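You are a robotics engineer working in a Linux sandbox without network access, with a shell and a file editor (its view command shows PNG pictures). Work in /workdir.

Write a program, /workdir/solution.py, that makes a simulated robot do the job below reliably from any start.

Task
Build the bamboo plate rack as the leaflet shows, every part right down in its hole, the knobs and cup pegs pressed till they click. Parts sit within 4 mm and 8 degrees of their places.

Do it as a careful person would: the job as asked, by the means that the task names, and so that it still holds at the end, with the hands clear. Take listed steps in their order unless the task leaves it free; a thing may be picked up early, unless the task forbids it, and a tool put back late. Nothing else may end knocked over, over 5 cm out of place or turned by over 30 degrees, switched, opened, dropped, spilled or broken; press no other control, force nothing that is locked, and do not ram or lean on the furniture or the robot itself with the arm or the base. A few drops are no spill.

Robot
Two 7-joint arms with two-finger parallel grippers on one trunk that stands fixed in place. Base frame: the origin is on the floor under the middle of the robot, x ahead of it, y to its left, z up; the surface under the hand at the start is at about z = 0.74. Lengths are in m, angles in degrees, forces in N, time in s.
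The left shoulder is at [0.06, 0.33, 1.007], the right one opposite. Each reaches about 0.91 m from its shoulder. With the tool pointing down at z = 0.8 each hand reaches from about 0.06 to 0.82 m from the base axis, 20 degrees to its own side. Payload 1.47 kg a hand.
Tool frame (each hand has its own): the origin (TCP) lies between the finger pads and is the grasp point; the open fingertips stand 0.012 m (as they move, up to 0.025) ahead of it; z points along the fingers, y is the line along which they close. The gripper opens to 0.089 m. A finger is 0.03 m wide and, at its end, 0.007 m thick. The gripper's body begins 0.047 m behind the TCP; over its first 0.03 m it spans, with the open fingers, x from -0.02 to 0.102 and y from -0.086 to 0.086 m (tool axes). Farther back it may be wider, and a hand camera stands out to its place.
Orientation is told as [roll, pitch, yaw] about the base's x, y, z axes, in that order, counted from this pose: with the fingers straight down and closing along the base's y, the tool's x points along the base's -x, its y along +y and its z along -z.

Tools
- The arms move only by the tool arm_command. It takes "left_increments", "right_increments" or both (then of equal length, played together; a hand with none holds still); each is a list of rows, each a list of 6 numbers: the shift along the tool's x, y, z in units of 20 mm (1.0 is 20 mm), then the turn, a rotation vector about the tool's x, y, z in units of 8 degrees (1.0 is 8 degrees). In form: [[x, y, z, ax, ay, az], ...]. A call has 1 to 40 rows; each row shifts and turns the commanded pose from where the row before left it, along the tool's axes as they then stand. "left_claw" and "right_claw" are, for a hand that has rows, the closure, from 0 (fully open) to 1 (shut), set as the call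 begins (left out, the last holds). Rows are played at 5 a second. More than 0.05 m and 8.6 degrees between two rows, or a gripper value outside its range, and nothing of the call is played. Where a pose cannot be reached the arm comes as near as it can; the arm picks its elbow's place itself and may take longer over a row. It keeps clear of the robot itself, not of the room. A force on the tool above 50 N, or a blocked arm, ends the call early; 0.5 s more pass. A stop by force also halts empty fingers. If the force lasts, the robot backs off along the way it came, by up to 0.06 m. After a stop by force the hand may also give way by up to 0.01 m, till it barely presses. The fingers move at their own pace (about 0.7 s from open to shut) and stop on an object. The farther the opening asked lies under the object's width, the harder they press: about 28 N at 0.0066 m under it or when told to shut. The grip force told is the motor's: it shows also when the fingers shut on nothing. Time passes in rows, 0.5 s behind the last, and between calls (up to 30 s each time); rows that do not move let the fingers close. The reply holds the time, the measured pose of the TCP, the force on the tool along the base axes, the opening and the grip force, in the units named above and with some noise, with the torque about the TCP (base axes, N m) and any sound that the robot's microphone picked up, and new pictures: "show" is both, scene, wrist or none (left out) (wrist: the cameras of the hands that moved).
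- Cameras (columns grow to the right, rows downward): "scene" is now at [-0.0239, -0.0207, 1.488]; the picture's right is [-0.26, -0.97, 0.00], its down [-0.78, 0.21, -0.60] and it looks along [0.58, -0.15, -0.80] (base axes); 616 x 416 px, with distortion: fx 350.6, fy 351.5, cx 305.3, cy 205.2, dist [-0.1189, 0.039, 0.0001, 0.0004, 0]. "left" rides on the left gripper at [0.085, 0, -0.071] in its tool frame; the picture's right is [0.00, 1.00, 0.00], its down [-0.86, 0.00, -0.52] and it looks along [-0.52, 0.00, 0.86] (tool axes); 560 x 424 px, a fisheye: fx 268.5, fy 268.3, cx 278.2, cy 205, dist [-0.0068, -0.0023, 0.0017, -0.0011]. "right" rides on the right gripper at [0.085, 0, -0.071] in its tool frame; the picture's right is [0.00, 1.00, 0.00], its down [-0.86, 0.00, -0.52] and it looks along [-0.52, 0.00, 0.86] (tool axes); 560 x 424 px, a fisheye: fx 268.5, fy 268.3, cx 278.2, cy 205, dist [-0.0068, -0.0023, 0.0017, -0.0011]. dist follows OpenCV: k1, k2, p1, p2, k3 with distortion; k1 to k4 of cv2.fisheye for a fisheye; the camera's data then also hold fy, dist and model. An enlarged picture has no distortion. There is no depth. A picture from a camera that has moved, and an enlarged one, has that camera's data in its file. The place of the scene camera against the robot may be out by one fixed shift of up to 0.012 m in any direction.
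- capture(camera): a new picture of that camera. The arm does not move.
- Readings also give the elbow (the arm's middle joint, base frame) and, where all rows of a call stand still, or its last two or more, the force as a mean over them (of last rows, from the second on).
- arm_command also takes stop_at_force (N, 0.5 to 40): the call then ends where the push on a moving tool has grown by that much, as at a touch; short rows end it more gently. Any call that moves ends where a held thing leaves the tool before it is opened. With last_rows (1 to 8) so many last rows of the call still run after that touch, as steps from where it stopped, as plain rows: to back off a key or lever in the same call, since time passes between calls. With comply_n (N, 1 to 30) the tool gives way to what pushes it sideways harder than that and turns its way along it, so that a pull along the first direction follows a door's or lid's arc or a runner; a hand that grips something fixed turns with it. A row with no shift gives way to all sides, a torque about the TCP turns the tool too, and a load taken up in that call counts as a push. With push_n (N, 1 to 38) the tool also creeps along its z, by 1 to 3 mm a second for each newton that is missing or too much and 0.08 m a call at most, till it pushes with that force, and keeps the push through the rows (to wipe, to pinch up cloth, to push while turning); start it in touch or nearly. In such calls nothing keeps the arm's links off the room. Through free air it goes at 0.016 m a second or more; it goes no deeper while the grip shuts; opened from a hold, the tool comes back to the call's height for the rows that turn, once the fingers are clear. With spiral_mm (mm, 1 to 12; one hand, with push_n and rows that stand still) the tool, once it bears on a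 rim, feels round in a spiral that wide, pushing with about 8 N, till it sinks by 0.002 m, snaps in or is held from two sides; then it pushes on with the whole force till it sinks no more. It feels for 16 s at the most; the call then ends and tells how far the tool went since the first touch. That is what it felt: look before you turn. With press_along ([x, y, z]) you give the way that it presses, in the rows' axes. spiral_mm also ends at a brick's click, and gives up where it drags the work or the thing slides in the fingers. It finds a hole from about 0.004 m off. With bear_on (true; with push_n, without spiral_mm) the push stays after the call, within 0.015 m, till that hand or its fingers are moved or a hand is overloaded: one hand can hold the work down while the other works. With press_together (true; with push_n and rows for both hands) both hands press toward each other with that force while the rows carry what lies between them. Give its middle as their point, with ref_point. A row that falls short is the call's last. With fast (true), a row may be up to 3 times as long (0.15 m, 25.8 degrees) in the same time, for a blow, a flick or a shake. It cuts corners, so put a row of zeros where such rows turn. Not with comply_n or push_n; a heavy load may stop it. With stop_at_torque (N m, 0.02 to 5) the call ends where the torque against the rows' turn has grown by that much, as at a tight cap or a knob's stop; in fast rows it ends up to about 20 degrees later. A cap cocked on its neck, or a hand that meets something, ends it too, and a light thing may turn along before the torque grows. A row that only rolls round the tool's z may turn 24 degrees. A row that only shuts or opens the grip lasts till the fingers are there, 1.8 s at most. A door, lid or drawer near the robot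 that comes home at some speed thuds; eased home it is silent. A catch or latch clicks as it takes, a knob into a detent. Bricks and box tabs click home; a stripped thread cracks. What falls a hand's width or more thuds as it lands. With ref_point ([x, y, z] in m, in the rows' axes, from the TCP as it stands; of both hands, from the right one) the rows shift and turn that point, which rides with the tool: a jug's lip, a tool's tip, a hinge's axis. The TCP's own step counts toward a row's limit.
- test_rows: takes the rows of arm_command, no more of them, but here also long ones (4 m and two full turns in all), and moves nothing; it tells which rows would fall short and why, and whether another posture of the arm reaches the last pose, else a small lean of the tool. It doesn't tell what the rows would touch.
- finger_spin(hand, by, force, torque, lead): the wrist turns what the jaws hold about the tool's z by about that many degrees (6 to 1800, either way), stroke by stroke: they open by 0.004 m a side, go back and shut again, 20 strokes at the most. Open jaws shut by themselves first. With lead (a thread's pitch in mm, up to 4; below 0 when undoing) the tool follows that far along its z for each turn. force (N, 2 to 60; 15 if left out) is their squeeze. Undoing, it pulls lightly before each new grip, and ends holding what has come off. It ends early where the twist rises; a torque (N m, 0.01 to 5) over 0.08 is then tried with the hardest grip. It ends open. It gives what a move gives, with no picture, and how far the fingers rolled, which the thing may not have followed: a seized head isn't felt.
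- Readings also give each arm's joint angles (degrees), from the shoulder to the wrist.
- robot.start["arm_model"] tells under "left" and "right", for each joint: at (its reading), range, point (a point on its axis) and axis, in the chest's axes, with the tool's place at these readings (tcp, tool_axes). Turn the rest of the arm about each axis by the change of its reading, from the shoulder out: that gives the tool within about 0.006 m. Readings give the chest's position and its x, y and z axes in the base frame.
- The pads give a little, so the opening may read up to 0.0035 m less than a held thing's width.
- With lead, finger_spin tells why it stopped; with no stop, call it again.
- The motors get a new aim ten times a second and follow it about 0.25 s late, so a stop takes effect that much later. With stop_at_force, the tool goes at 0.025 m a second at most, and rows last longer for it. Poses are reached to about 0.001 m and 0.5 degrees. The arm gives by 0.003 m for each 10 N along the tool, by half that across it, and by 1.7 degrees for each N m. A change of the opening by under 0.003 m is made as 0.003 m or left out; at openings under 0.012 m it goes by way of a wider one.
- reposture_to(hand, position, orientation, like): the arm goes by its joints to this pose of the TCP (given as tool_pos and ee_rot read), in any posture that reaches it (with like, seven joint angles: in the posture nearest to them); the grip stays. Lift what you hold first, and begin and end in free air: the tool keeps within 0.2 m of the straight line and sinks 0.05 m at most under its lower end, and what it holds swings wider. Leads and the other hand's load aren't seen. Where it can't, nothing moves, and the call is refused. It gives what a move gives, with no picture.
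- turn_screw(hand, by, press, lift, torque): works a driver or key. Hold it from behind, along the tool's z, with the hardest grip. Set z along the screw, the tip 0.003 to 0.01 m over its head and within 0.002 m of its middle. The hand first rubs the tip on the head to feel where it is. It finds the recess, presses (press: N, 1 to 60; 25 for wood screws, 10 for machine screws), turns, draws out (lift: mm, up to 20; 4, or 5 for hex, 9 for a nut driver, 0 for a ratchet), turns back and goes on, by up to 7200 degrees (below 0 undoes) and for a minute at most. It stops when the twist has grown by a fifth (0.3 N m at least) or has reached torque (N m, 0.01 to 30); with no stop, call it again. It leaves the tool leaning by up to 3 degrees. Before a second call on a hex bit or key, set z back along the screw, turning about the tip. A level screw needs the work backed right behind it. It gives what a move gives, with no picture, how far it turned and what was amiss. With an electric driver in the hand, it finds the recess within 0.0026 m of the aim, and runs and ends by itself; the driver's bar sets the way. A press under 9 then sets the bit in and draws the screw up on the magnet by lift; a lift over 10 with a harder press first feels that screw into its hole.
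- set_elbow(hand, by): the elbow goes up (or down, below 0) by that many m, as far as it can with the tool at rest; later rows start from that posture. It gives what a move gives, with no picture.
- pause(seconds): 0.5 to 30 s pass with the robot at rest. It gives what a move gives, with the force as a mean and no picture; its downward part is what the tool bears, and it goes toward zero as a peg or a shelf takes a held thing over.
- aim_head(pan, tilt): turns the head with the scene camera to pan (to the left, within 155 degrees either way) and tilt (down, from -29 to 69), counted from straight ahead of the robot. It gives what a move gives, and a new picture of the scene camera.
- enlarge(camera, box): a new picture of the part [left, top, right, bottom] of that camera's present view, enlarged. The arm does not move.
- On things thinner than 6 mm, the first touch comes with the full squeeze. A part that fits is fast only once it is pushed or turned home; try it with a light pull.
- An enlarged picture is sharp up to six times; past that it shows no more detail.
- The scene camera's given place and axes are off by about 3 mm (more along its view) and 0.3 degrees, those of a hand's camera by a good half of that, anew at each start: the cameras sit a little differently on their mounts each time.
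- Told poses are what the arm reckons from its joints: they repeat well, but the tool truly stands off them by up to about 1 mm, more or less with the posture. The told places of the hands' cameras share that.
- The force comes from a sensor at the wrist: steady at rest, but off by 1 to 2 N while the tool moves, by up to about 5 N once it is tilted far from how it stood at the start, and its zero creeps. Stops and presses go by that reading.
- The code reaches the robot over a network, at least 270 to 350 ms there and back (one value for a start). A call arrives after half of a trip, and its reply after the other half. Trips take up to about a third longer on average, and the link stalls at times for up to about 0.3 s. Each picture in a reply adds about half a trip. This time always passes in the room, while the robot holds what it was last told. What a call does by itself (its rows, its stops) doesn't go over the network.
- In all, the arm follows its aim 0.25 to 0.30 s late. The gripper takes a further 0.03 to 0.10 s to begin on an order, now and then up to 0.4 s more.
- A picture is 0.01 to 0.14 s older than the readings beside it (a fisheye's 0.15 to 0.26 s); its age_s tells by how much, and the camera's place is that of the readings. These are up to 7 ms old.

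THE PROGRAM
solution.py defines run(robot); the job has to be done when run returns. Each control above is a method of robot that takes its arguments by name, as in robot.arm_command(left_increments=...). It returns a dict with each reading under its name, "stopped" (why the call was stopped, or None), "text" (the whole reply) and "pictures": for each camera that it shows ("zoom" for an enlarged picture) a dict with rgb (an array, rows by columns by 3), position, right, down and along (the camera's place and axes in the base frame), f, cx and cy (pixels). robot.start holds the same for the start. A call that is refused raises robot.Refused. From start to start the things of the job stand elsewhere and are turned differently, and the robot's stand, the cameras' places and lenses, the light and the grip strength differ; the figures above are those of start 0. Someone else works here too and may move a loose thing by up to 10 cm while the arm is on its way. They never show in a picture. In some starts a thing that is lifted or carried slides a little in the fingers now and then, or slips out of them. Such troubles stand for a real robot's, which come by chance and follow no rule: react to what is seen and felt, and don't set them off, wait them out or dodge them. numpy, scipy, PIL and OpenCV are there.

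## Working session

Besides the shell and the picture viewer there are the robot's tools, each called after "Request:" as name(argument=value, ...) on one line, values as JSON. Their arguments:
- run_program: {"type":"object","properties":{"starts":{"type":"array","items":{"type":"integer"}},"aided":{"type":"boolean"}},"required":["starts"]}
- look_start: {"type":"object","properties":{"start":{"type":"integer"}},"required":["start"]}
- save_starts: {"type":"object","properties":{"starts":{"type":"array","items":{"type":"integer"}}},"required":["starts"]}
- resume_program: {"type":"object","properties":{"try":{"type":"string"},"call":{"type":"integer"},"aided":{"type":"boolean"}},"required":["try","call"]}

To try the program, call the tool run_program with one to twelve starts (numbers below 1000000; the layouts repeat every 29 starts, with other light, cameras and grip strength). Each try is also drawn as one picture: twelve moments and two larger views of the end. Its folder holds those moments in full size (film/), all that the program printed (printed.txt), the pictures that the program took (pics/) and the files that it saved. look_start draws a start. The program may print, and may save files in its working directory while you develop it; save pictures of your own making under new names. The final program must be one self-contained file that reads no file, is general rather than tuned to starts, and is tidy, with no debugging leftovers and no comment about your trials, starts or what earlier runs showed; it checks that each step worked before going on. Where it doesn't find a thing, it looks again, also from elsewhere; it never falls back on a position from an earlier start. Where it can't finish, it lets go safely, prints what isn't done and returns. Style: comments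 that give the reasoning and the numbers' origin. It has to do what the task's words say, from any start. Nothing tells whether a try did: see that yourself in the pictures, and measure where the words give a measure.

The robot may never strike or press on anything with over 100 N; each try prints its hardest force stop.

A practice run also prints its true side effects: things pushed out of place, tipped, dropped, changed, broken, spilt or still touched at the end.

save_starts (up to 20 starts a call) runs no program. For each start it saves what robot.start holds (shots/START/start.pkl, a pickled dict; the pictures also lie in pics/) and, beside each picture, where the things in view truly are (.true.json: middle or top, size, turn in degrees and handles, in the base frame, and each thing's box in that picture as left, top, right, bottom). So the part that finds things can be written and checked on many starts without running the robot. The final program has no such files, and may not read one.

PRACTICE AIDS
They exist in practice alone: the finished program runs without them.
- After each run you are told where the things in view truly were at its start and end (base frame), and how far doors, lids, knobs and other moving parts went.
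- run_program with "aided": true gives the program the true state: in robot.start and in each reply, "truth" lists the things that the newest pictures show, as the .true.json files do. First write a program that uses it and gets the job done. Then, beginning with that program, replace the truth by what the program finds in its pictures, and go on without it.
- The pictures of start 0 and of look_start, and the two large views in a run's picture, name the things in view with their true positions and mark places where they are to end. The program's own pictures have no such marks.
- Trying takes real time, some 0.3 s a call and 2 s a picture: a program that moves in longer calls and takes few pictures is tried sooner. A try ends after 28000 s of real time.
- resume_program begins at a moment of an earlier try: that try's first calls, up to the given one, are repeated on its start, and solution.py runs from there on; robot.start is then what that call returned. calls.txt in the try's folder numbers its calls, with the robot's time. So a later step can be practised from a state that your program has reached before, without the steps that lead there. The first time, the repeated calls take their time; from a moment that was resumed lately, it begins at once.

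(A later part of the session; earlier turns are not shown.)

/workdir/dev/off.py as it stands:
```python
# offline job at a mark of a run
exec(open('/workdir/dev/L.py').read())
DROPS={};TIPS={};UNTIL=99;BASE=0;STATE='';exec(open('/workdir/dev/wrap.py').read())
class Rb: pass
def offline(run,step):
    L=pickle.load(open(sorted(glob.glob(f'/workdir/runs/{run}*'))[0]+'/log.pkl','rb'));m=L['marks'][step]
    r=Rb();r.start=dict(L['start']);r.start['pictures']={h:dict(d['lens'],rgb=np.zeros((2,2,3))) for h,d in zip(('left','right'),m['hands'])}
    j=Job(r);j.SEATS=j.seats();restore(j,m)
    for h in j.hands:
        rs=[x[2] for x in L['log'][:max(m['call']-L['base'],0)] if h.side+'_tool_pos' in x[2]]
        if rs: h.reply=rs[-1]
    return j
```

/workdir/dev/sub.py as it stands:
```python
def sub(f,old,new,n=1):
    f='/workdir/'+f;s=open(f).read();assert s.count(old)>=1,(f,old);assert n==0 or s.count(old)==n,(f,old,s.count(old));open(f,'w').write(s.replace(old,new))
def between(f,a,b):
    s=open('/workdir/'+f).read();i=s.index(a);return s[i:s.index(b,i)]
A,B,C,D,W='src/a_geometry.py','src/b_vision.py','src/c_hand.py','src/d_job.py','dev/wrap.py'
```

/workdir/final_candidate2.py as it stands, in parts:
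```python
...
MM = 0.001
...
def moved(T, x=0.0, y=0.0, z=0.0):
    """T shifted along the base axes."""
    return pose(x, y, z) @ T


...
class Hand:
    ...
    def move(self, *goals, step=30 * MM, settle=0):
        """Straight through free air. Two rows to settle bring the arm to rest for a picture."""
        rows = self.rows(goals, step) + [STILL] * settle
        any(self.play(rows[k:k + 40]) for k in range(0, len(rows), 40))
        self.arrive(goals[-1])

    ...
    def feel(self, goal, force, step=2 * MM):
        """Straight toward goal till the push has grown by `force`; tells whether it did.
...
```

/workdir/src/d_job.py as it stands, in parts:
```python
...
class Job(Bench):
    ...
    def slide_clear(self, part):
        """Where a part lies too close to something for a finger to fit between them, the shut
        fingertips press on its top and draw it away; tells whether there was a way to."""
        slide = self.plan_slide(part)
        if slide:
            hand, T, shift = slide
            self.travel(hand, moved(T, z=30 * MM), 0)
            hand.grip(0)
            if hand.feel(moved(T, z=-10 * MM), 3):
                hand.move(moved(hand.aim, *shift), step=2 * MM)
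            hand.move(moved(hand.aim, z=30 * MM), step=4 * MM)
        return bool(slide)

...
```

Request:
resume_program(try="050_start103", call=100)

```text
start 103: the program ran to its end; ended at 695 s after 152 calls; force stops 0; side effects: none; picture: runs/052_start103/film.png
truly, at the start (base frame, m): plate rack frame middle [0.483, -0.003, 0.758], turned -77.0 degrees; plate hoop middle [0.311, 0.257, 0.791], turned 2.0 degrees; plate hoop middle [0.351, 0.259, 0.791], turned 2.0 degrees; plate hoop middle [0.391, 0.26, 0.791], turned 2.0 degrees; plate hoop middle [0.431, 0.261, 0.791], turned 2.0 degrees; plate hoop middle [0.471, 0.262, 0.791], turned 2.0 degrees; plate hoop middle [0.511, 0.263, 0.791], turned 2.0 degrees; plate hoop middle [0.551, 0.265, 0.791], turned 2.0 degrees; cup rail middle [0.31, 0.008, 0.748], turned -93.0 degrees; rack post middle [0.562, -0.248, 0.813], turned -86.0 degrees; rack post middle [0.566, -0.308, 0.813], turned -86.0 degrees; spoon pot middle [0.306, -0.355, 0.782], turned 64.0 degrees; post knob middle [0.296, -0.204, 0.751], turned -92.0 degrees; post knob middle [0.473, -0.393, 0.751], turned 108.0 degrees; cup peg middle [0.502, -0.252, 0.787], turned -86.0 degrees; cup peg middle [0.506, -0.312, 0.787], turned -86.0 degrees
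truly, at the end (base frame, m): plate rack frame middle [0.483, -0.003, 0.758], turned -77.0 degrees; plate hoop middle [0.311, 0.257, 0.791], turned 2.0 degrees; plate hoop middle [0.351, 0.259, 0.791], turned 2.0 degrees; plate hoop middle [0.391, 0.26, 0.791], turned 2.0 degrees; plate hoop middle [0.431, 0.261, 0.791], turned 2.0 degrees; plate hoop middle [0.471, 0.262, 0.791], turned 2.0 degrees; plate hoop middle [0.511, 0.263, 0.791], turned 2.0 degrees; plate hoop middle [0.551, 0.265, 0.791], turned 2.0 degrees; cup rail middle [0.373, -0.012, 0.748], turned -79.0 degrees; rack post middle [0.586, -0.133, 0.825], turned -74.0 degrees; rack post middle [0.52, 0.159, 0.825], turned -120.0 degrees; spoon pot middle [0.306, -0.355, 0.782], turned 64.0 degrees; post knob middle [0.296, -0.204, 0.751], turned -92.0 degrees; post knob middle [0.473, -0.393, 0.751], turned 108.0 degrees; cup peg middle [0.502, -0.252, 0.787], turned -86.0 degrees; cup peg middle [0.506, -0.312, 0.787], turned -86.0 degrees
Trying again: the cup rail had to be slid clear.
Trying again: the cup rail had to be slid clear.
Trying again: the cup rail had to be slid clear.
Trying again: the cup rail had to be slid clear.
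Trying again: the cup rail had to be slid clear.
Trying again: the cup rail had to be slid clear.
Trying again: the cup rail had to be slid clear.
Stopped: the cup rail had to be slid clear.
Not fitted: cup rail, knob, knob, cup peg, cup peg, cup peg, cup peg, hoop, hoop, hoop, hoop, hoop, hoop, hoop, pot
frail0 frail0 frail0 frail0 frail0 frail0 frail0 frail0 t=694
```

```bash
cd /workdir && grep -v "fit_\|truth\|miss" runs/052_start103/trace.txt | cut -c1-150 | sed -n 10,48p
```

```text
98 t=237.4 r n=0 [0.3487, -0.0431, 1.0202] [0.2, 0.0, -165.3] F [0.3, 0.0, 0.7] w 0.0889 0.0 {} J [41.5, -13.6, 3.1, 122.4, 0.6, 71.3, 29.6] 
99 t=239.0 r n=3 [0.3487, -0.0431, 1.0202] [0.2, 0.0, -165.2] F [0.2, -0.1, 0.8] w 0.0889 0.0 {'ght_claw': 0.0} J [41.5, -13.6, 3.0, 122.4, 0.6, 71.3,
100 enlarge {'camera': 'right', 'box': [108, 0, 408, 300]} 
   fallen 21 [0.373, -0.0102, 0.748] lean 0 c[80, 81, 81] s0.97
==== step 2 cup rail call 100
101 t=252.7 r n=0 [0.3706, -0.0103, 0.8118] [0.2, 0.2, 105.0] F [0.1, 0.0, 0.7] w 0.0889 0.0 {} J [47.0, 10.1, -1.1, 133.0, 0.1, 37.2, 120.8] 
102 t=254.8 r n=3 [0.3707, -0.0102, 0.8121] [0.1, 0.2, 105.1] F [0.0, 0.1, 0.7] w 0.0 19.0 {'ght_claw': 1.0} J [46.9, 10.1, -1.1, 133.0, 0.2, 37.2, 12
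103 t=256.4 r n=3 [0.3707, -0.0102, 0.8121] [0.1, 0.2, 105.1] F [-0.1, 0.1, 0.6] w 0.0 19.2 {'ght_claw': 1.0} J [46.9, 10.1, -1.1, 133.0, 0.2, 37.2, 1
104 t=260.9 r n=20 [0.3708, -0.0106, 0.7805] [0.1, 0.2, 105.1] F [0.0, -0.3, 1.1] w 0.0 19.2 {'at_force': 3, 'ght_claw': 1.0} J [46.8, 14.5, -0.9, 133
105 t=264.4 r n=13 [0.347, -0.0169, 0.7806] [0.1, 0.2, 105.1] F [0.3, 0.1, 0.5] w 0.0 19.5 {'ght_claw': 1.0} J [47.9, 11.4, -0.4, 138.2, 0.0, 30.6, 12
106 t=266.9 r n=8 [0.3465, -0.017, 0.8109] [0.1, 0.2, 105.1] F [0.1, 0.3, 0.5] w 0.0 19.4 {'ght_claw': 1.0} J [47.9, 6.9, -0.3, 137.6, -0.1, 35.7, 122
!!!! TROUBLE the cup rail had to be slid clear
107 t=273.3 r n=0 [0.3449, -0.0381, 1.0203] [0.0, 0.0, 15.4] F [0.2, 0.1, 0.6] w 0.0 19.4 {} J [45.5, -13.5, 0.2, 122.3, 0.0, 71.2, -149.7] 
108 t=275.5 r n=3 [0.3448, -0.039, 1.0204] [-0.1, 0.0, 15.4] F [0.2, 0.1, 0.4] w 0.0889 0.0 {'ght_claw': 0.0} J [45.5, -13.6, 0.1, 122.4, 0.0, 71.3, -
109 enlarge {'camera': 'right', 'box': [136, 0, 436, 300]} 
110 t=278.9 r n=0 [0.3451, -0.0389, 1.0203] [-0.2, 0.0, -74.4] F [0.2, 0.0, 0.6] w 0.0889 0.1 {} J [43.9, -13.4, 1.5, 122.2, 0.4, 71.4, -60.4] 
111 t=280.4 r n=3 [0.3451, -0.039, 1.0203] [-0.2, 0.0, -74.3] F [0.1, 0.0, 0.6] w 0.0889 0.1 {'ght_claw': 0.0} J [43.9, -13.5, 1.5, 122.2, 0.4, 71.4, 
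112 enlarge {'camera': 'right', 'box': [146, 0, 446, 300]} 
113 t=283.8 r n=0 [0.3451, -0.0389, 1.0204] [-0.2, -0.1, -164.4] F [0.3, 0.2, 0.9] w 0.0889 0.0 {} J [42.9, -13.6, 2.4, 122.4, 0.8, 71.2, 29.3] 
114 t=285.3 r n=3 [0.3451, -0.0389, 1.0204] [-0.2, -0.1, -164.3] F [0.3, 0.0, 0.9] w 0.0889 0.0 {'ght_claw': 0.0} J [42.9, -13.6, 2.4, 122.4, 0.8, 71.
115 enlarge {'camera': 'right', 'box': [110, 0, 410, 300]} 
   fallen 20 [0.3731, -0.0104, 0.748] lean 0 c[80, 81, 81] s0.95
116 t=302.5 r n=0 [0.3602, -0.4395, 1.0802] [0.3, 0.0, -50.1] F [0.3, 0.3, 0.7] w 0.0889 0.0 {} J [-21.3, -30.9, 0.7, 126.9, 0.7, 83.9, -150.6] 
117 t=304.0 r n=3 [0.3603, -0.4394, 1.0802] [0.3, 0.0, -50.1] F [0.3, 0.2, 0.7] w 0.0889 0.1 {'ght_claw': 0.0} J [-21.2, -30.9, 0.7, 126.9, 0.6, 83.9,
118 t=309.4 l n=0 [0.3653, -0.0157, 0.8136] [0.2, -7.9, -150.1] F [-0.1, -0.2, 0.3] w 0.0 22.5 {} J [43.1, 13.3, 2.8, 128.0, 10.8, 41.1, 67.5] 
119 t=310.9 l n=3 [0.3656, -0.0155, 0.8137] [0.2, -7.9, -150.1] F [0.1, -0.2, 0.3] w 0.0 22.9 {'eft_claw': 1.0} J [43.1, 13.2, 2.8, 128.0, 10.8, 41.1,
120 t=312.4 l n=3 [0.3656, -0.0155, 0.8137] [0.2, -7.9, -150.1] F [0.2, -0.2, 0.3] w 0.0 22.4 {'eft_claw': 1.0} J [43.1, 13.2, 2.8, 128.0, 10.8, 41.1,
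121 t=316.9 l n=20 [0.366, -0.0158, 0.7826] [0.2, -7.9, -150.1] F [-0.2, -0.3, 0.9] w 0.0 21.9 {'at_force': 3, 'eft_claw': 1.0} J [43.0, 17.4, 3.1, 12
122 t=320.3 l n=13 [0.3418, -0.0214, 0.7824] [0.2, -7.9, -150.1] F [0.0, -0.2, -0.1] w 0.0 22.6 {'eft_claw': 1.0} J [44.7, 15.7, 4.2, 131.4, 11.7, 35.
123 t=322.8 l n=8 [0.3427, -0.0216, 0.8113] [0.2, -7.9, -150.1] F [0.0, -0.1, 0.4] w 0.0 22.9 {'eft_claw': 1.0} J [44.5, 11.7, 4.0, 130.7, 11.0, 39.4,
!!!! TROUBLE the cup rail had to be slid clear
124 t=328.3 l n=0 [0.3601, 0.4402, 1.0801] [0.2, -0.2, 50.3] F [0.2, -0.3, 0.1] w 0.0 22.9 {} J [-21.0, -30.9, 0.8, 126.8, 0.1, 84.0, -150.1] 
125 t=329.8 l n=3 [0.3602, 0.4401, 1.08] [0.2, -0.1, 50.3] F [0.2, -0.4, 0.2] w 0.0 23.2 {'eft_claw': 1.0} J [-20.9, -30.8, 0.8, 126.8, 0.1, 84.0, -15
126 t=332.2 r n=0 [0.3452, -0.038, 1.0202] [0.1, -0.1, 15.7] F [0.3, 0.3, 1.0] w 0.0889 0.1 {} J [44.6, -13.5, 0.9, 122.4, 0.3, 71.1, -150.3] 
127 t=333.7 r n=3 [0.3452, -0.0391, 1.0199] [0.2, 0.0, 15.5] F [0.2, -0.1, 0.8] w 0.0889 0.1 {'ght_claw': 0.0} J [44.5, -13.7, 0.9, 122.6, 0.4, 71.0, 
128 enlarge {'camera': 'right', 'box': [135, 0, 435, 300]} 
129 t=337.1 r n=0 [0.3451, -0.0387, 1.0199] [0.1, -0.1, -74.4] F [0.3, 0.3, 1.0] w 0.0889 0.1 {} J [44.4, -13.6, 1.2, 122.5, 0.2, 71.1, -60.1] 
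130 t=338.6 r n=3 [0.3451, -0.0388, 1.0199] [0.1, -0.1, -74.4] F [0.3, 0.4, 1.0] w 0.0889 0.0 {'ght_claw': 0.0} J [44.4, -13.6, 1.2, 122.5, 0.2, 71.1,
131 enlarge {'camera': 'right', 'box': [145, 0, 445, 300]} 
```

```bash
cd /workdir && python3 - <<'E'
exec(open('/workdir/dev/sub.py').read())
sub(D,'''            if hand.feel(moved(T, z=-10 * MM), 3):
                hand.move(moved(hand.aim, *shift), step=2 * MM)
''','''            if hand.feel(moved(T, z=-10 * MM), 3):
                pressed = moved(hand.aim, z=-4 * MM)      # about 6 N, as the arm yields
                hand.move(pressed, moved(pressed, *shift), step=2 * MM, settle=2)
''')
E
SLIP=88 python3 build.py 3 051_start103 2
```

```text
resume 051_start103 call 88
```

Request:
resume_program(try="050_start103", call=100)

```text
start 103: the program ran to its end; ended at 355 s after 52 calls; force stops 0; side effects: none; picture: runs/053_start103/film.png
truly, at the start (base frame, m): plate rack frame middle [0.483, -0.003, 0.758], turned -77.0 degrees; plate hoop middle [0.311, 0.257, 0.791], turned 2.0 degrees; plate hoop middle [0.351, 0.259, 0.791], turned 2.0 degrees; plate hoop middle [0.391, 0.26, 0.791], turned 2.0 degrees; plate hoop middle [0.431, 0.261, 0.791], turned 2.0 degrees; plate hoop middle [0.471, 0.262, 0.791], turned 2.0 degrees; plate hoop middle [0.511, 0.263, 0.791], turned 2.0 degrees; plate hoop middle [0.551, 0.265, 0.791], turned 2.0 degrees; cup rail middle [0.31, 0.008, 0.748], turned -93.0 degrees; rack post middle [0.562, -0.248, 0.813], turned -86.0 degrees; rack post middle [0.566, -0.308, 0.813], turned -86.0 degrees; spoon pot middle [0.306, -0.355, 0.782], turned 64.0 degrees; post knob middle [0.296, -0.204, 0.751], turned -92.0 degrees; post knob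 middle [0.473, -0.393, 0.751], turned 108.0 degrees; cup peg middle [0.502, -0.252, 0.787], turned -86.0 degrees; cup peg middle [0.506, -0.312, 0.787], turned -86.0 degrees
truly, at the end (base frame, m): plate rack frame middle [0.483, -0.003, 0.758], turned -77.0 degrees; plate hoop middle [0.311, 0.257, 0.791], turned 2.0 degrees; plate hoop middle [0.351, 0.259, 0.791], turned 2.0 degrees; plate hoop middle [0.391, 0.26, 0.791], turned 2.0 degrees; plate hoop middle [0.431, 0.261, 0.791], turned 2.0 degrees; plate hoop middle [0.471, 0.262, 0.791], turned 2.0 degrees; plate hoop middle [0.511, 0.263, 0.791], turned 2.0 degrees; plate hoop middle [0.551, 0.265, 0.791], turned 2.0 degrees; cup rail middle [0.554, 0.013, 0.876], turned -77.0 degrees; rack post middle [0.586, -0.133, 0.825], turned -74.0 degrees; rack post middle [0.52, 0.159, 0.825], turned -120.0 degrees; spoon pot middle [0.306, -0.355, 0.782], turned 64.0 degrees; post knob middle [0.296, -0.204, 0.751], turned -92.0 degrees; post knob middle [0.473, -0.393, 0.751], turned 108.0 degrees; cup peg middle [0.502, -0.252, 0.787], turned -86.0 degrees; cup peg middle [0.506, -0.312, 0.787], turned -86.0 degrees
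Trying again: the cup rail had to be slid clear.
The rack is built.
frail0 frail0 t=355
```

```bash
cd /workdir && grep -v "fit_\|truth\|miss" runs/053_start103/trace.txt | cut -c1-120 | sed -n 13,34p
```

```text
   fallen 21 [0.373, -0.0103, 0.748] lean 0 c[80, 81, 81] s0.97
==== step 2 cup rail call 100
101 t=258.2 r n=0 [0.3599, -0.4404, 1.0804] [0.1, -0.2, -50.2] F [0.1, 0.3, 0.5] w 0.0889 0.0 {} J [-20.9, -31.0, 0.5, 1
102 t=259.8 r n=3 [0.36, -0.4402, 1.0802] [0.0, -0.1, -50.2] F [0.2, 0.2, 0.4] w 0.0889 0.1 {'ght_claw': 0.0} J [-20.9, 
103 t=265.1 l n=0 [0.3658, -0.0157, 0.8132] [0.1, -8.1, -149.9] F [0.2, -0.1, 0.1] w 0.0 22.7 {} J [42.2, 13.4, 3.6, 127
104 t=266.7 l n=3 [0.3659, -0.0154, 0.8133] [0.1, -8.1, -149.9] F [0.2, -0.1, 0.1] w 0.0 22.4 {'eft_claw': 1.0} J [42.1,
105 t=268.2 l n=3 [0.3659, -0.0154, 0.8133] [0.1, -8.1, -149.9] F [0.2, -0.1, 0.1] w 0.0 22.7 {'eft_claw': 1.0} J [42.1,
106 t=272.5 l n=20 [0.3657, -0.0154, 0.7822] [0.1, -8.1, -149.9] F [-0.1, 0.1, 0.4] w 0.0 22.1 {'at_force': 3, 'eft_claw
107 t=276.8 l n=17 [0.3467, -0.0217, 0.7822] [0.6, -7.6, -149.7] F [3.3, 1.3, 8.1] w 0.0 21.9 {'eft_claw': 1.0} J [46.3,
108 t=279.4 l n=8 [0.3425, -0.0212, 0.8076] [0.2, -8.1, -149.9] F [-0.1, -0.2, 0.4] w 0.0 23.0 {'eft_claw': 1.0} J [46.2
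!!!! TROUBLE the cup rail had to be slid clear
109 t=284.8 l n=0 [0.3598, 0.4401, 1.0802] [-0.1, 0.0, 50.2] F [-0.4, -0.4, 0.4] w 0.0 22.7 {} J [-21.2, -30.9, 0.6, 126
110 t=286.3 l n=3 [0.3599, 0.4399, 1.0802] [-0.1, 0.1, 50.2] F [-0.2, -0.4, 0.3] w 0.0 23.0 {'eft_claw': 1.0} J [-21.1, 
111 t=288.7 r n=0 [0.3449, -0.0379, 1.0203] [0.1, -0.1, 15.6] F [0.3, 0.2, 0.6] w 0.0889 0.0 {} J [45.0, -13.6, 0.6, 122
112 t=290.3 r n=3 [0.3449, -0.0384, 1.0203] [-0.1, -0.1, 15.6] F [0.4, 0.2, 0.7] w 0.0889 0.0 {'ght_claw': 0.0} J [45.0,
113 enlarge {'camera': 'right', 'box': [136, 0, 436, 300]} 
114 t=293.8 r n=0 [0.3448, -0.0388, 1.0197] [-0.2, -0.2, -74.6] F [0.3, 0.2, 0.6] w 0.0889 0.1 {} J [44.6, -13.4, 1.0, 1
115 t=295.3 r n=3 [0.3447, -0.0388, 1.0196] [-0.2, -0.2, -74.5] F [0.4, 0.0, 0.7] w 0.0889 0.1 {'ght_claw': 0.0} J [44.6
116 enlarge {'camera': 'right', 'box': [146, 0, 446, 300]} 
117 t=298.7 r n=0 [0.3452, -0.0389, 1.0202] [-0.2, 0.1, -164.3] F [0.1, 0.2, 0.6] w 0.0889 0.0 {} J [43.1, -13.7, 2.2, 1
118 t=300.2 r n=3 [0.345, -0.0388, 1.0202] [-0.2, 0.1, -164.2] F [0.3, 0.2, 0.8] w 0.0889 0.1 {'ght_claw': 0.0} J [43.2,
119 enlarge {'camera': 'right', 'box': [110, 0, 410, 300]} 
```

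```bash
cd /workdir && DROPS="some_drops([2])" python3 build.py 3 && tail -2 solution.py
```

```text
TIPS={}
DROPS=some_drops([2])
```

Request:
run_program(starts=[1,2,4,6,7,8,9,10,11,12])

```text
start 1: the program ran to its end; ended at 462 s after 197 calls; force stops 0; side effects: none; picture: runs/054_start1/film.png
truly, at the start (base frame, m): plate rack frame middle [0.474, -0.018, 0.758], turned -87.0 degrees; plate hoop middle [0.405, 0.231, 0.791], turned 12.0 degrees; plate hoop middle [0.445, 0.239, 0.791], turned 12.0 degrees; plate hoop middle [0.484, 0.247, 0.791], turned 12.0 degrees; plate hoop middle [0.523, 0.256, 0.791], turned 12.0 degrees; plate hoop middle [0.562, 0.264, 0.791], turned 12.0 degrees; plate hoop middle [0.601, 0.272, 0.791], turned 12.0 degrees; plate hoop middle [0.64, 0.28, 0.791], turned 12.0 degrees; cup rail middle [0.286, 0.009, 0.748], turned -89.0 degrees; rack post middle [0.559, -0.246, 0.813], turned -84.0 degrees; rack post middle [0.565, -0.306, 0.813], turned -84.0 degrees; spoon pot middle [0.358, -0.419, 0.782], turned 60.0 degrees; post knob middle [0.305, -0.219, 0.751], turned 109.0 degrees; post knob middle [0.3, -0.315, 0.751], turned -170.0 degrees; cup peg middle [0.499, -0.253, 0.787], turned -84.0 degrees; cup peg middle [0.505, -0.312, 0.787], turned -84.0 degrees
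truly, at the end (base frame, m): plate rack frame middle [0.474, -0.018, 0.758], turned -87.0 degrees; plate hoop middle [0.405, 0.231, 0.791], turned 12.0 degrees; plate hoop middle [0.445, 0.239, 0.791], turned 12.0 degrees; plate hoop middle [0.484, 0.247, 0.791], turned 12.0 degrees; plate hoop middle [0.523, 0.256, 0.791], turned 12.0 degrees; plate hoop middle [0.562, 0.264, 0.791], turned 12.0 degrees; plate hoop middle [0.601, 0.272, 0.791], turned 12.0 degrees; plate hoop middle [0.64, 0.28, 0.791], turned 12.0 degrees; cup rail middle [0.545, -0.014, 0.876], turned -87.0 degrees; rack post middle [0.553, -0.164, 0.825], turned -70.0 degrees; rack post middle [0.538, 0.135, 0.825], turned -55.0 degrees; spoon pot middle [0.358, -0.419, 0.782], turned 60.0 degrees; post knob middle [0.305, -0.219, 0.751], turned 109.0 degrees; post knob middle [0.3, -0.315, 0.751], turned -170.0 degrees; cup peg middle [0.499, -0.253, 0.787], turned -84.0 degrees; cup peg middle [0.505, -0.312, 0.787], turned -84.0 degrees
The rack is built.
f? frail99 frail48 frail88 frail0 OK2 t=462

start 2: the program ran to its end; ended at 271 s after 124 calls; force stops 0; side effects: none; picture: runs/054_start2/film.png
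truly, at the start (base frame, m): plate rack frame middle [0.546, -0.121, 0.758], turned -90.0 degrees; plate hoop middle [0.352, 0.189, 0.791], turned -5.0 degrees; plate hoop middle [0.392, 0.186, 0.791], turned -5.0 degrees; plate hoop middle [0.432, 0.182, 0.791], turned -5.0 degrees; plate hoop middle [0.472, 0.179, 0.791], turned -5.0 degrees; plate hoop middle [0.512, 0.175, 0.791], turned -5.0 degrees; plate hoop middle [0.552, 0.172, 0.791], turned -5.0 degrees; plate hoop middle [0.592, 0.168, 0.791], turned -5.0 degrees; cup rail middle [0.378, -0.116, 0.748], turned 73.0 degrees; rack post middle [0.604, -0.375, 0.813], turned -96.0 degrees; rack post middle [0.598, -0.435, 0.813], turned -96.0 degrees; spoon pot middle [0.462, -0.523, 0.782], turned -54.0 degrees; post knob middle [0.33, -0.33, 0.751], turned 85.0 degrees; post knob middle [0.399, -0.435, 0.751], turned 102.0 degrees; cup peg middle [0.544, -0.369, 0.787], turned -96.0 degrees; cup peg middle [0.538, -0.429, 0.787], turned -96.0 degrees
truly, at the end (base frame, m): plate rack frame middle [0.546, -0.121, 0.758], turned -90.0 degrees; plate hoop middle [0.352, 0.189, 0.791], turned -5.0 degrees; plate hoop middle [0.392, 0.186, 0.791], turned -5.0 degrees; plate hoop middle [0.432, 0.182, 0.791], turned -5.0 degrees; plate hoop middle [0.472, 0.179, 0.791], turned -5.0 degrees; plate hoop middle [0.512, 0.175, 0.791], turned -5.0 degrees; plate hoop middle [0.552, 0.172, 0.791], turned -5.0 degrees; plate hoop middle [0.592, 0.168, 0.791], turned -5.0 degrees; cup rail middle [0.619, -0.12, 0.876], turned 91.0 degrees; rack post middle [0.617, 0.029, 0.825], turned -43.0 degrees; rack post middle [0.619, -0.271, 0.825], turned -148.0 degrees; spoon pot middle [0.462, -0.523, 0.782],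 turned -54.0 degrees; post knob middle [0.33, -0.33, 0.751], turned 85.0 degrees; post knob middle [0.399, -0.435, 0.751], turned 102.0 degrees; cup peg middle [0.544, -0.369, 0.787], turned -96.0 degrees; cup peg middle [0.538, -0.429, 0.787], turned -96.0 degrees
The rack is built.
frail0 OK2 t=271

start 4: the program ran to its end; ended at 668 s after 295 calls; force stops 0; side effects: none; picture: runs/054_start4/film.png
truly, at the start (base frame, m): plate rack frame middle [0.526, -0.104, 0.758], turned -83.0 degrees; plate hoop middle [0.383, 0.195, 0.791], turned -6.0 degrees; plate hoop middle [0.423, 0.191, 0.791], turned -6.0 degrees; plate hoop middle [0.463, 0.186, 0.791], turned -6.0 degrees; plate hoop middle [0.503, 0.182, 0.791], turned -6.0 degrees; plate hoop middle [0.542, 0.178, 0.791], turned -6.0 degrees; plate hoop middle [0.582, 0.174, 0.791], turned -6.0 degrees; plate hoop middle [0.622, 0.17, 0.791], turned -6.0 degrees; cup rail middle [0.365, -0.13, 0.748], turned -90.0 degrees; rack post middle [0.624, -0.397, 0.813], turned -104.0 degrees; rack post middle [0.609, -0.455, 0.813], turned -104.0 degrees; spoon pot middle [0.361, -0.393, 0.782], turned 90.0 degrees; post knob middle [0.428, -0.322, 0.751], turned 179.0 degrees; post knob middle [0.422, -0.482, 0.751], turned 68.0 degrees; cup peg middle [0.566, -0.382, 0.787], turned -104.0 degrees; cup peg middle [0.551, -0.44, 0.787], turned -104.0 degrees
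truly, at the end (base frame, m): plate rack frame middle [0.526, -0.104, 0.758], turned -83.0 degrees; plate hoop middle [0.383, 0.195, 0.791], turned -6.0 degrees; plate hoop middle [0.423, 0.191, 0.791], turned -6.0 degrees; plate hoop middle [0.463, 0.186, 0.791], turned -6.0 degrees; plate hoop middle [0.503, 0.182, 0.791], turned -6.0 degrees; plate hoop middle [0.542, 0.178, 0.791], turned -6.0 degrees; plate hoop middle [0.582, 0.174, 0.791], turned -6.0 degrees; plate hoop middle [0.622, 0.17, 0.791], turned -6.0 degrees; cup rail middle [0.477, -0.086, 0.78], turned -88.0 degrees; rack post middle [0.615, -0.245, 0.825], turned -84.0 degrees; rack post middle [0.579, 0.053, 0.825], turned -129.0 degrees; spoon pot middle [0.361, -0.393, 0.782], turned 90.0 degrees; post knob middle [0.428, -0.322, 0.751], turned 179.0 degrees; post knob middle [0.422, -0.482, 0.751], turned 68.0 degrees; cup peg middle [0.566, -0.382, 0.787], turned -104.0 degrees; cup peg middle [0.551, -0.44, 0.787], turned -104.0 degrees
Stopped: the fallen cup rail can't be found.
Not fitted: cup rail, knob, knob, cup peg, cup peg, cup peg, cup peg, hoop, hoop, hoop, hoop, hoop, hoop, hoop, pot
f? f? f? f? f? f? f? f? t=668

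start 6: the program ran to its end; ended at 285 s after 130 calls; force stops 0; side effects: none; picture: runs/054_start6/film.png
truly, at the start (base frame, m): plate rack frame middle [0.541, -0.033, 0.758], turned -96.0 degrees; plate hoop middle [0.447, 0.271, 0.791], turned 0.0 degrees; plate hoop middle [0.487, 0.271, 0.791], turned 0.0 degrees; plate hoop middle [0.527, 0.271, 0.791], turned 0.0 degrees; plate hoop middle [0.567, 0.271, 0.791], turned 0.0 degrees; plate hoop middle [0.607, 0.271, 0.791], turned 0.0 degrees; plate hoop middle [0.647, 0.272, 0.791], turned 0.0 degrees; plate hoop middle [0.687, 0.272, 0.791], turned 0.0 degrees; cup rail middle [0.344, -0.035, 0.748], turned -91.0 degrees; rack post middle [0.605, -0.259, 0.813], turned -86.0 degrees; rack post middle [0.61, -0.319, 0.813], turned -86.0 degrees; spoon pot middle [0.537, -0.427, 0.782], turned -68.0 degrees; post knob middle [0.404, -0.199, 0.751], turned 178.0 degrees; post knob middle [0.375, -0.348, 0.751], turned -8.0 degrees; cup peg middle [0.545, -0.263, 0.787], turned -86.0 degrees; cup peg middle [0.55, -0.323, 0.787], turned -86.0 degrees
truly, at the end (base frame, m): plate rack frame middle [0.541, -0.033, 0.758], turned -96.0 degrees; plate hoop middle [0.447, 0.271, 0.791], turned 0.0 degrees; plate hoop middle [0.487, 0.271, 0.791], turned 0.0 degrees; plate hoop middle [0.527, 0.271, 0.791], turned 0.0 degrees; plate hoop middle [0.567, 0.271, 0.791], turned 0.0 degrees; plate hoop middle [0.607, 0.271, 0.791], turned 0.0 degrees; plate hoop middle [0.647, 0.272, 0.791], turned 0.0 degrees; plate hoop middle [0.687, 0.272, 0.791], turned 0.0 degrees; cup rail middle [0.613, -0.042, 0.876], turned -96.0 degrees; rack post middle [0.628, 0.108, 0.825],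 turned -38.0 degrees; rack post middle [0.596, -0.191, 0.825], turned -143.0 degrees; spoon pot middle [0.537, -0.427, 0.782], turned -68.0 degrees; post knob middle [0.404, -0.199, 0.751], turned 178.0 degrees; post knob middle [0.375, -0.348, 0.751], turned -8.0 degrees; cup peg middle [0.545, -0.263, 0.787], turned -86.0 degrees; cup peg middle [0.55, -0.323, 0.787], turned -86.0 degrees
The rack is built.
frail5 frail5 OK2 t=285

start 7: the program ran to its end; ended at 279 s after 134 calls; force stops 0; side effects: none; picture: runs/054_start7/film.png
truly, at the start (base frame, m): plate rack frame middle [0.594, 0.024, 0.758], turned -93.0 degrees; plate hoop middle [0.389, 0.328, 0.791], turned -2.0 degrees; plate hoop middle [0.429, 0.327, 0.791], turned -2.0 degrees; plate hoop middle [0.469, 0.326, 0.791], turned -2.0 degrees; plate hoop middle [0.509, 0.325, 0.791], turned -2.0 degrees; plate hoop middle [0.549, 0.324, 0.791], turned -2.0 degrees; plate hoop middle [0.589, 0.323, 0.791], turned -2.0 degrees; plate hoop middle [0.629, 0.322, 0.791], turned -2.0 degrees; cup rail middle [0.44, 0.041, 0.748], turned -94.0 degrees; rack post middle [0.662, -0.231, 0.813], turned -99.0 degrees; rack post middle [0.652, -0.29, 0.813], turned -99.0 degrees; spoon pot middle [0.439, -0.423, 0.782], turned 95.0 degrees; post knob middle [0.435, -0.194, 0.751], turned 77.0 degrees; post knob middle [0.425, -0.355, 0.751], turned -36.0 degrees; cup peg middle [0.603, -0.221, 0.787], turned -99.0 degrees; cup peg middle [0.593, -0.28, 0.787], turned -99.0 degrees
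truly, at the end (base frame, m): plate rack frame middle [0.594, 0.024, 0.758], turned -93.0 degrees; plate hoop middle [0.389, 0.328, 0.791], turned -2.0 degrees; plate hoop middle [0.429, 0.327, 0.791], turned -2.0 degrees; plate hoop middle [0.469, 0.326, 0.791], turned -2.0 degrees; plate hoop middle [0.509, 0.325, 0.791], turned -2.0 degrees; plate hoop middle [0.549, 0.324, 0.791], turned -2.0 degrees; plate hoop middle [0.589, 0.323, 0.791], turned -2.0 degrees; plate hoop middle [0.629, 0.322, 0.791], turned -2.0 degrees; cup rail middle [0.666, 0.02, 0.876], turned -93.0 degrees; rack post middle [0.657, -0.13, 0.826], turned -94.0 degrees; rack post middle [0.674, 0.169, 0.825], turned -78.0 degrees; spoon pot middle [0.439, -0.423, 0.782], turned 95.0 degrees; post knob middle [0.435, -0.194, 0.751], turned 77.0 degrees; post knob middle [0.425, -0.355, 0.751], turned -36.0 degrees; cup peg middle [0.603, -0.221, 0.787], turned -99.0 degrees; cup peg middle [0.593, -0.28, 0.787], turned -99.0 degrees
The rack is built.
frail1 againrail OK2 t=279

start 8: the program ran to its end; ended at 259 s after 123 calls; force stops 0; side effects: none; picture: runs/054_start8/film.png
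truly, at the start (base frame, m): plate rack frame middle [0.502, -0.004, 0.758], turned -86.0 degrees; plate hoop middle [0.478, 0.251, 0.791], turned -1.0 degrees; plate hoop middle [0.518, 0.25, 0.791], turned -1.0 degrees; plate hoop middle [0.558, 0.249, 0.791], turned -1.0 degrees; plate hoop middle [0.598, 0.248, 0.791], turned -1.0 degrees; plate hoop middle [0.638, 0.247, 0.791], turned -1.0 degrees; plate hoop middle [0.678, 0.246, 0.791], turned -1.0 degrees; plate hoop middle [0.718, 0.245, 0.791], turned -1.0 degrees; cup rail middle [0.361, -0.043, 0.748], turned -88.0 degrees; rack post middle [0.573, -0.289, 0.813], turned -85.0 degrees; rack post middle [0.578, -0.349, 0.813], turned -85.0 degrees; spoon pot middle [0.49, -0.477, 0.782], turned 9.0 degrees; post knob middle [0.356, -0.291, 0.751], turned 178.0 degrees; post knob middle [0.382, -0.377, 0.751], turned -70.0 degrees; cup peg middle [0.513, -0.295, 0.787], turned -85.0 degrees; cup peg middle [0.518, -0.354, 0.787], turned -85.0 degrees
truly, at the end (base frame, m): plate rack frame middle [0.502, -0.004, 0.758], turned -86.0 degrees; plate hoop middle [0.478, 0.251, 0.791], turned -1.0 degrees; plate hoop middle [0.518, 0.25, 0.791], turned -1.0 degrees; plate hoop middle [0.558, 0.249, 0.791], turned -1.0 degrees; plate hoop middle [0.598, 0.248, 0.791], turned -1.0 degrees; plate hoop middle [0.638, 0.247, 0.791], turned -1.0 degrees; plate hoop middle [0.678, 0.246, 0.791], turned -1.0 degrees; plate hoop middle [0.718, 0.245, 0.791], turned -1.0 degrees; cup rail middle [0.575, 0.001, 0.876], turned -86.0 degrees; rack post middle [0.564, 0.15, 0.825], turned 33.0 degrees; rack post middle [0.584, -0.149, 0.825], turned 3.0 degrees; spoon pot middle [0.49, -0.477, 0.782], turned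 9.0 degrees; post knob middle [0.356, -0.291, 0.751], turned 178.0 degrees; post knob middle [0.382, -0.377, 0.751], turned -70.0 degrees; cup peg middle [0.513, -0.295, 0.787], turned -85.0 degrees; cup peg middle [0.518, -0.354, 0.787], turned -85.0 degrees
The rack is built.
frail0 OK2 t=259

start 9: the program ran to its end; ended at 275 s after 127 calls; force stops 0; side effects: none; picture: runs/054_start9/film.png
truly, at the start (base frame, m): plate rack frame middle [0.449, -0.003, 0.758], turned -86.0 degrees; plate hoop middle [0.34, 0.284, 0.791], turned 5.0 degrees; plate hoop middle [0.38, 0.287, 0.791], turned 5.0 degrees; plate hoop middle [0.419, 0.291, 0.791], turned 5.0 degrees; plate hoop middle [0.459, 0.294, 0.791], turned 5.0 degrees; plate hoop middle [0.499, 0.298, 0.791], turned 5.0 degrees; plate hoop middle [0.539, 0.301, 0.791], turned 5.0 degrees; plate hoop middle [0.579, 0.304, 0.791], turned 5.0 degrees; cup rail middle [0.275, -0.012, 0.748], turned -105.0 degrees; rack post middle [0.471, -0.242, 0.813], turned -94.0 degrees; rack post middle [0.467, -0.302, 0.813], turned -94.0 degrees; spoon pot middle [0.346, -0.481, 0.782], turned 153.0 degrees; post knob middle [0.283, -0.237, 0.751], turned -5.0 degrees; post knob middle [0.372, -0.382, 0.751], turned -161.0 degrees; cup peg middle [0.411, -0.238, 0.787], turned -94.0 degrees; cup peg middle [0.407, -0.298, 0.787], turned -94.0 degrees
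truly, at the end (base frame, m): plate rack frame middle [0.449, -0.003, 0.758], turned -86.0 degrees; plate hoop middle [0.34, 0.284, 0.791], turned 5.0 degrees; plate hoop middle [0.38, 0.287, 0.791], turned 5.0 degrees; plate hoop middle [0.419, 0.291, 0.791], turned 5.0 degrees; plate hoop middle [0.459, 0.294, 0.791], turned 5.0 degrees; plate hoop middle [0.499, 0.298, 0.791], turned 5.0 degrees; plate hoop middle [0.539, 0.301, 0.791], turned 5.0 degrees; plate hoop middle [0.579, 0.304, 0.791], turned 5.0 degrees; cup rail middle [0.521, 0.002, 0.876], turned 94.0 degrees; rack post middle [0.531, -0.148, 0.825], turned -148.0 degrees; rack post middle [0.511, 0.151, 0.825], turned -58.0 degrees; spoon pot middle [0.346, -0.481, 0.782], turned 153.0 degrees; post knob middle [0.283, -0.237, 0.751], turned -5.0 degrees; post knob middle [0.372, -0.382, 0.751], turned -161.0 degrees; cup peg middle [0.411, -0.238, 0.787], turned -94.0 degrees; cup peg middle [0.407, -0.298, 0.787], turned -94.0 degrees
The rack is built.
frail0 OK2 t=275

start 10: the program ran to its end; ended at 264 s after 125 calls; force stops 0; side effects: none; picture: runs/054_start10/film.png
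truly, at the start (base frame, m): plate rack frame middle [0.575, 0.015, 0.758], turned -87.0 degrees; plate hoop middle [0.482, 0.302, 0.791], turned 9.0 degrees; plate hoop middle [0.522, 0.308, 0.791], turned 9.0 degrees; plate hoop middle [0.562, 0.314, 0.791], turned 9.0 degrees; plate hoop middle [0.601, 0.32, 0.791], turned 9.0 degrees; plate hoop middle [0.641, 0.326, 0.791], turned 9.0 degrees; plate hoop middle [0.68, 0.332, 0.791], turned 9.0 degrees; plate hoop middle [0.72, 0.339, 0.791], turned 9.0 degrees; cup rail middle [0.406, 0.034, 0.748], turned -84.0 degrees; rack post middle [0.65, -0.205, 0.813], turned -90.0 degrees; rack post middle [0.65, -0.265, 0.813], turned -90.0 degrees; spoon pot middle [0.433, -0.354, 0.782], turned -40.0 degrees; post knob middle [0.398, -0.191, 0.751], turned 70.0 degrees; post knob middle [0.433, -0.257, 0.751], turned 14.0 degrees; cup peg middle [0.59, -0.205, 0.787], turned -90.0 degrees; cup peg middle [0.59, -0.265, 0.787], turned -90.0 degrees
truly, at the end (base frame, m): plate rack frame middle [0.575, 0.015, 0.758], turned -87.0 degrees; plate hoop middle [0.482, 0.302, 0.791], turned 9.0 degrees; plate hoop middle [0.522, 0.308, 0.791], turned 9.0 degrees; plate hoop middle [0.562, 0.314, 0.791], turned 9.0 degrees; plate hoop middle [0.601, 0.32, 0.791], turned 9.0 degrees; plate hoop middle [0.641, 0.326, 0.791], turned 9.0 degrees; plate hoop middle [0.68, 0.332, 0.791], turned 9.0 degrees; plate hoop middle [0.72, 0.339, 0.791], turned 9.0 degrees; cup rail middle [0.647, 0.019, 0.876], turned -87.0 degrees; rack post middle [0.654, -0.131, 0.825], turned -83.0 degrees; rack post middle [0.638, 0.169, 0.825], turned -67.0 degrees; spoon pot middle [0.433, -0.354, 0.782], turned -40.0 degrees; post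 knob middle [0.398, -0.191, 0.751], turned 70.0 degrees; post knob middle [0.433, -0.257, 0.751], turned 14.0 degrees; cup peg middle [0.59, -0.205, 0.787], turned -90.0 degrees; cup peg middle [0.59, -0.265, 0.787], turned -90.0 degrees
The rack is built.
frail6 OK2 t=264

start 11: the program ran to its end; ended at 274 s after 126 calls; force stops 0; side effects: none; picture: runs/054_start11/film.png
truly, at the start (base frame, m): plate rack frame middle [0.537, -0.017, 0.758], turned -93.0 degrees; plate hoop middle [0.394, 0.259, 0.791], turned 8.0 degrees; plate hoop middle [0.433, 0.265, 0.791], turned 8.0 degrees; plate hoop middle [0.473, 0.271, 0.791], turned 8.0 degrees; plate hoop middle [0.512, 0.277, 0.791], turned 8.0 degrees; plate hoop middle [0.552, 0.282, 0.791], turned 8.0 degrees; plate hoop middle [0.592, 0.288, 0.791], turned 8.0 degrees; plate hoop middle [0.631, 0.294, 0.791], turned 8.0 degrees; cup rail middle [0.361, 0.022, 0.748], turned -73.0 degrees; rack post middle [0.557, -0.266, 0.813], turned -72.0 degrees; rack post middle [0.576, -0.323, 0.813], turned -72.0 degrees; spoon pot middle [0.344, -0.311, 0.782], turned 107.0 degrees; post knob middle [0.334, -0.203, 0.751], turned -49.0 degrees; post knob middle [0.415, -0.43, 0.751], turned 71.0 degrees; cup peg middle [0.5, -0.284, 0.787], turned -72.0 degrees; cup peg middle [0.518, -0.342, 0.787], turned -72.0 degrees
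truly, at the end (base frame, m): plate rack frame middle [0.537, -0.017, 0.758], turned -93.0 degrees; plate hoop middle [0.394, 0.259, 0.791], turned 8.0 degrees; plate hoop middle [0.433, 0.265, 0.791], turned 8.0 degrees; plate hoop middle [0.473, 0.271, 0.791], turned 8.0 degrees; plate hoop middle [0.512, 0.277, 0.791], turned 8.0 degrees; plate hoop middle [0.552, 0.282, 0.791], turned 8.0 degrees; plate hoop middle [0.592, 0.288, 0.791], turned 8.0 degrees; plate hoop middle [0.631, 0.294, 0.791], turned 8.0 degrees; cup rail middle [0.61, -0.022, 0.876], turned -93.0 degrees; rack post middle [0.618, 0.128, 0.825], turned -34.0 degrees; rack post middle [0.6, -0.171, 0.825], turned -123.0 degrees; spoon pot middle [0.344, -0.311, 0.782], turned 107.0 degrees; post knob middle [0.334, -0.203, 0.751], turned -49.0 degrees; post knob middle [0.415, -0.43, 0.751], turned 71.0 degrees; cup peg middle [0.5, -0.284, 0.787], turned -72.0 degrees; cup peg middle [0.518, -0.342, 0.787], turned -72.0 degrees
The rack is built.
frail0 OK2 t=274

start 12: the program ran to its end; ended at 480 s after 215 calls; force stops 0; side effects: none; picture: runs/054_start12/film.png
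truly, at the start (base frame, m): plate rack frame middle [0.502, -0.093, 0.758], turned -86.0 degrees; plate hoop middle [0.364, 0.17, 0.791], turned -3.0 degrees; plate hoop middle [0.404, 0.169, 0.791], turned -3.0 degrees; plate hoop middle [0.444, 0.167, 0.791], turned -3.0 degrees; plate hoop middle [0.484, 0.165, 0.791], turned -3.0 degrees; plate hoop middle [0.524, 0.163, 0.791], turned -3.0 degrees; plate hoop middle [0.564, 0.162, 0.791], turned -3.0 degrees; plate hoop middle [0.604, 0.16, 0.791], turned -3.0 degrees; cup rail middle [0.295, -0.159, 0.748], turned -85.0 degrees; rack post middle [0.545, -0.382, 0.813], turned -76.0 degrees; rack post middle [0.56, -0.44, 0.813], turned -76.0 degrees; spoon pot middle [0.699, -0.462, 0.782], turned -77.0 degrees; post knob middle [0.416, -0.312, 0.751], turned 31.0 degrees; post knob middle [0.361, -0.457, 0.751], turned -31.0 degrees; cup peg middle [0.487, -0.397, 0.787], turned -76.0 degrees; cup peg middle [0.502, -0.455, 0.787], turned -76.0 degrees
truly, at the end (base frame, m): plate rack frame middle [0.502, -0.093, 0.758], turned -86.0 degrees; plate hoop middle [0.364, 0.17, 0.791], turned -3.0 degrees; plate hoop middle [0.404, 0.169, 0.791], turned -3.0 degrees; plate hoop middle [0.444, 0.167, 0.791], turned -3.0 degrees; plate hoop middle [0.484, 0.165, 0.791], turned -3.0 degrees; plate hoop middle [0.524, 0.163, 0.791], turned -3.0 degrees; plate hoop middle [0.564, 0.162, 0.791], turned -3.0 degrees; plate hoop middle [0.604, 0.16, 0.791], turned -3.0 degrees; cup rail middle [0.574, -0.087, 0.876], turned -86.0 degrees; rack post middle [0.584, -0.237, 0.825], turned -132.0 degrees; rack post middle [0.562, 0.062, 0.825], turned -27.0 degrees; spoon pot middle [0.699, -0.462, 0.782], turned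 -77.0 degrees; post knob middle [0.416, -0.312, 0.751], turned 31.0 degrees; post knob middle [0.361, -0.457, 0.751], turned -31.0 degrees; cup peg middle [0.486, -0.396, 0.787], turned -75.0 degrees; cup peg middle [0.502, -0.454, 0.787], turned -75.0 degrees
  found True pot [-2.  4.]
The rack is built.
frail10 frail5 frail178 f? frail178 frail1 againrail slidrail[1,1,3] OK2 t=479
```

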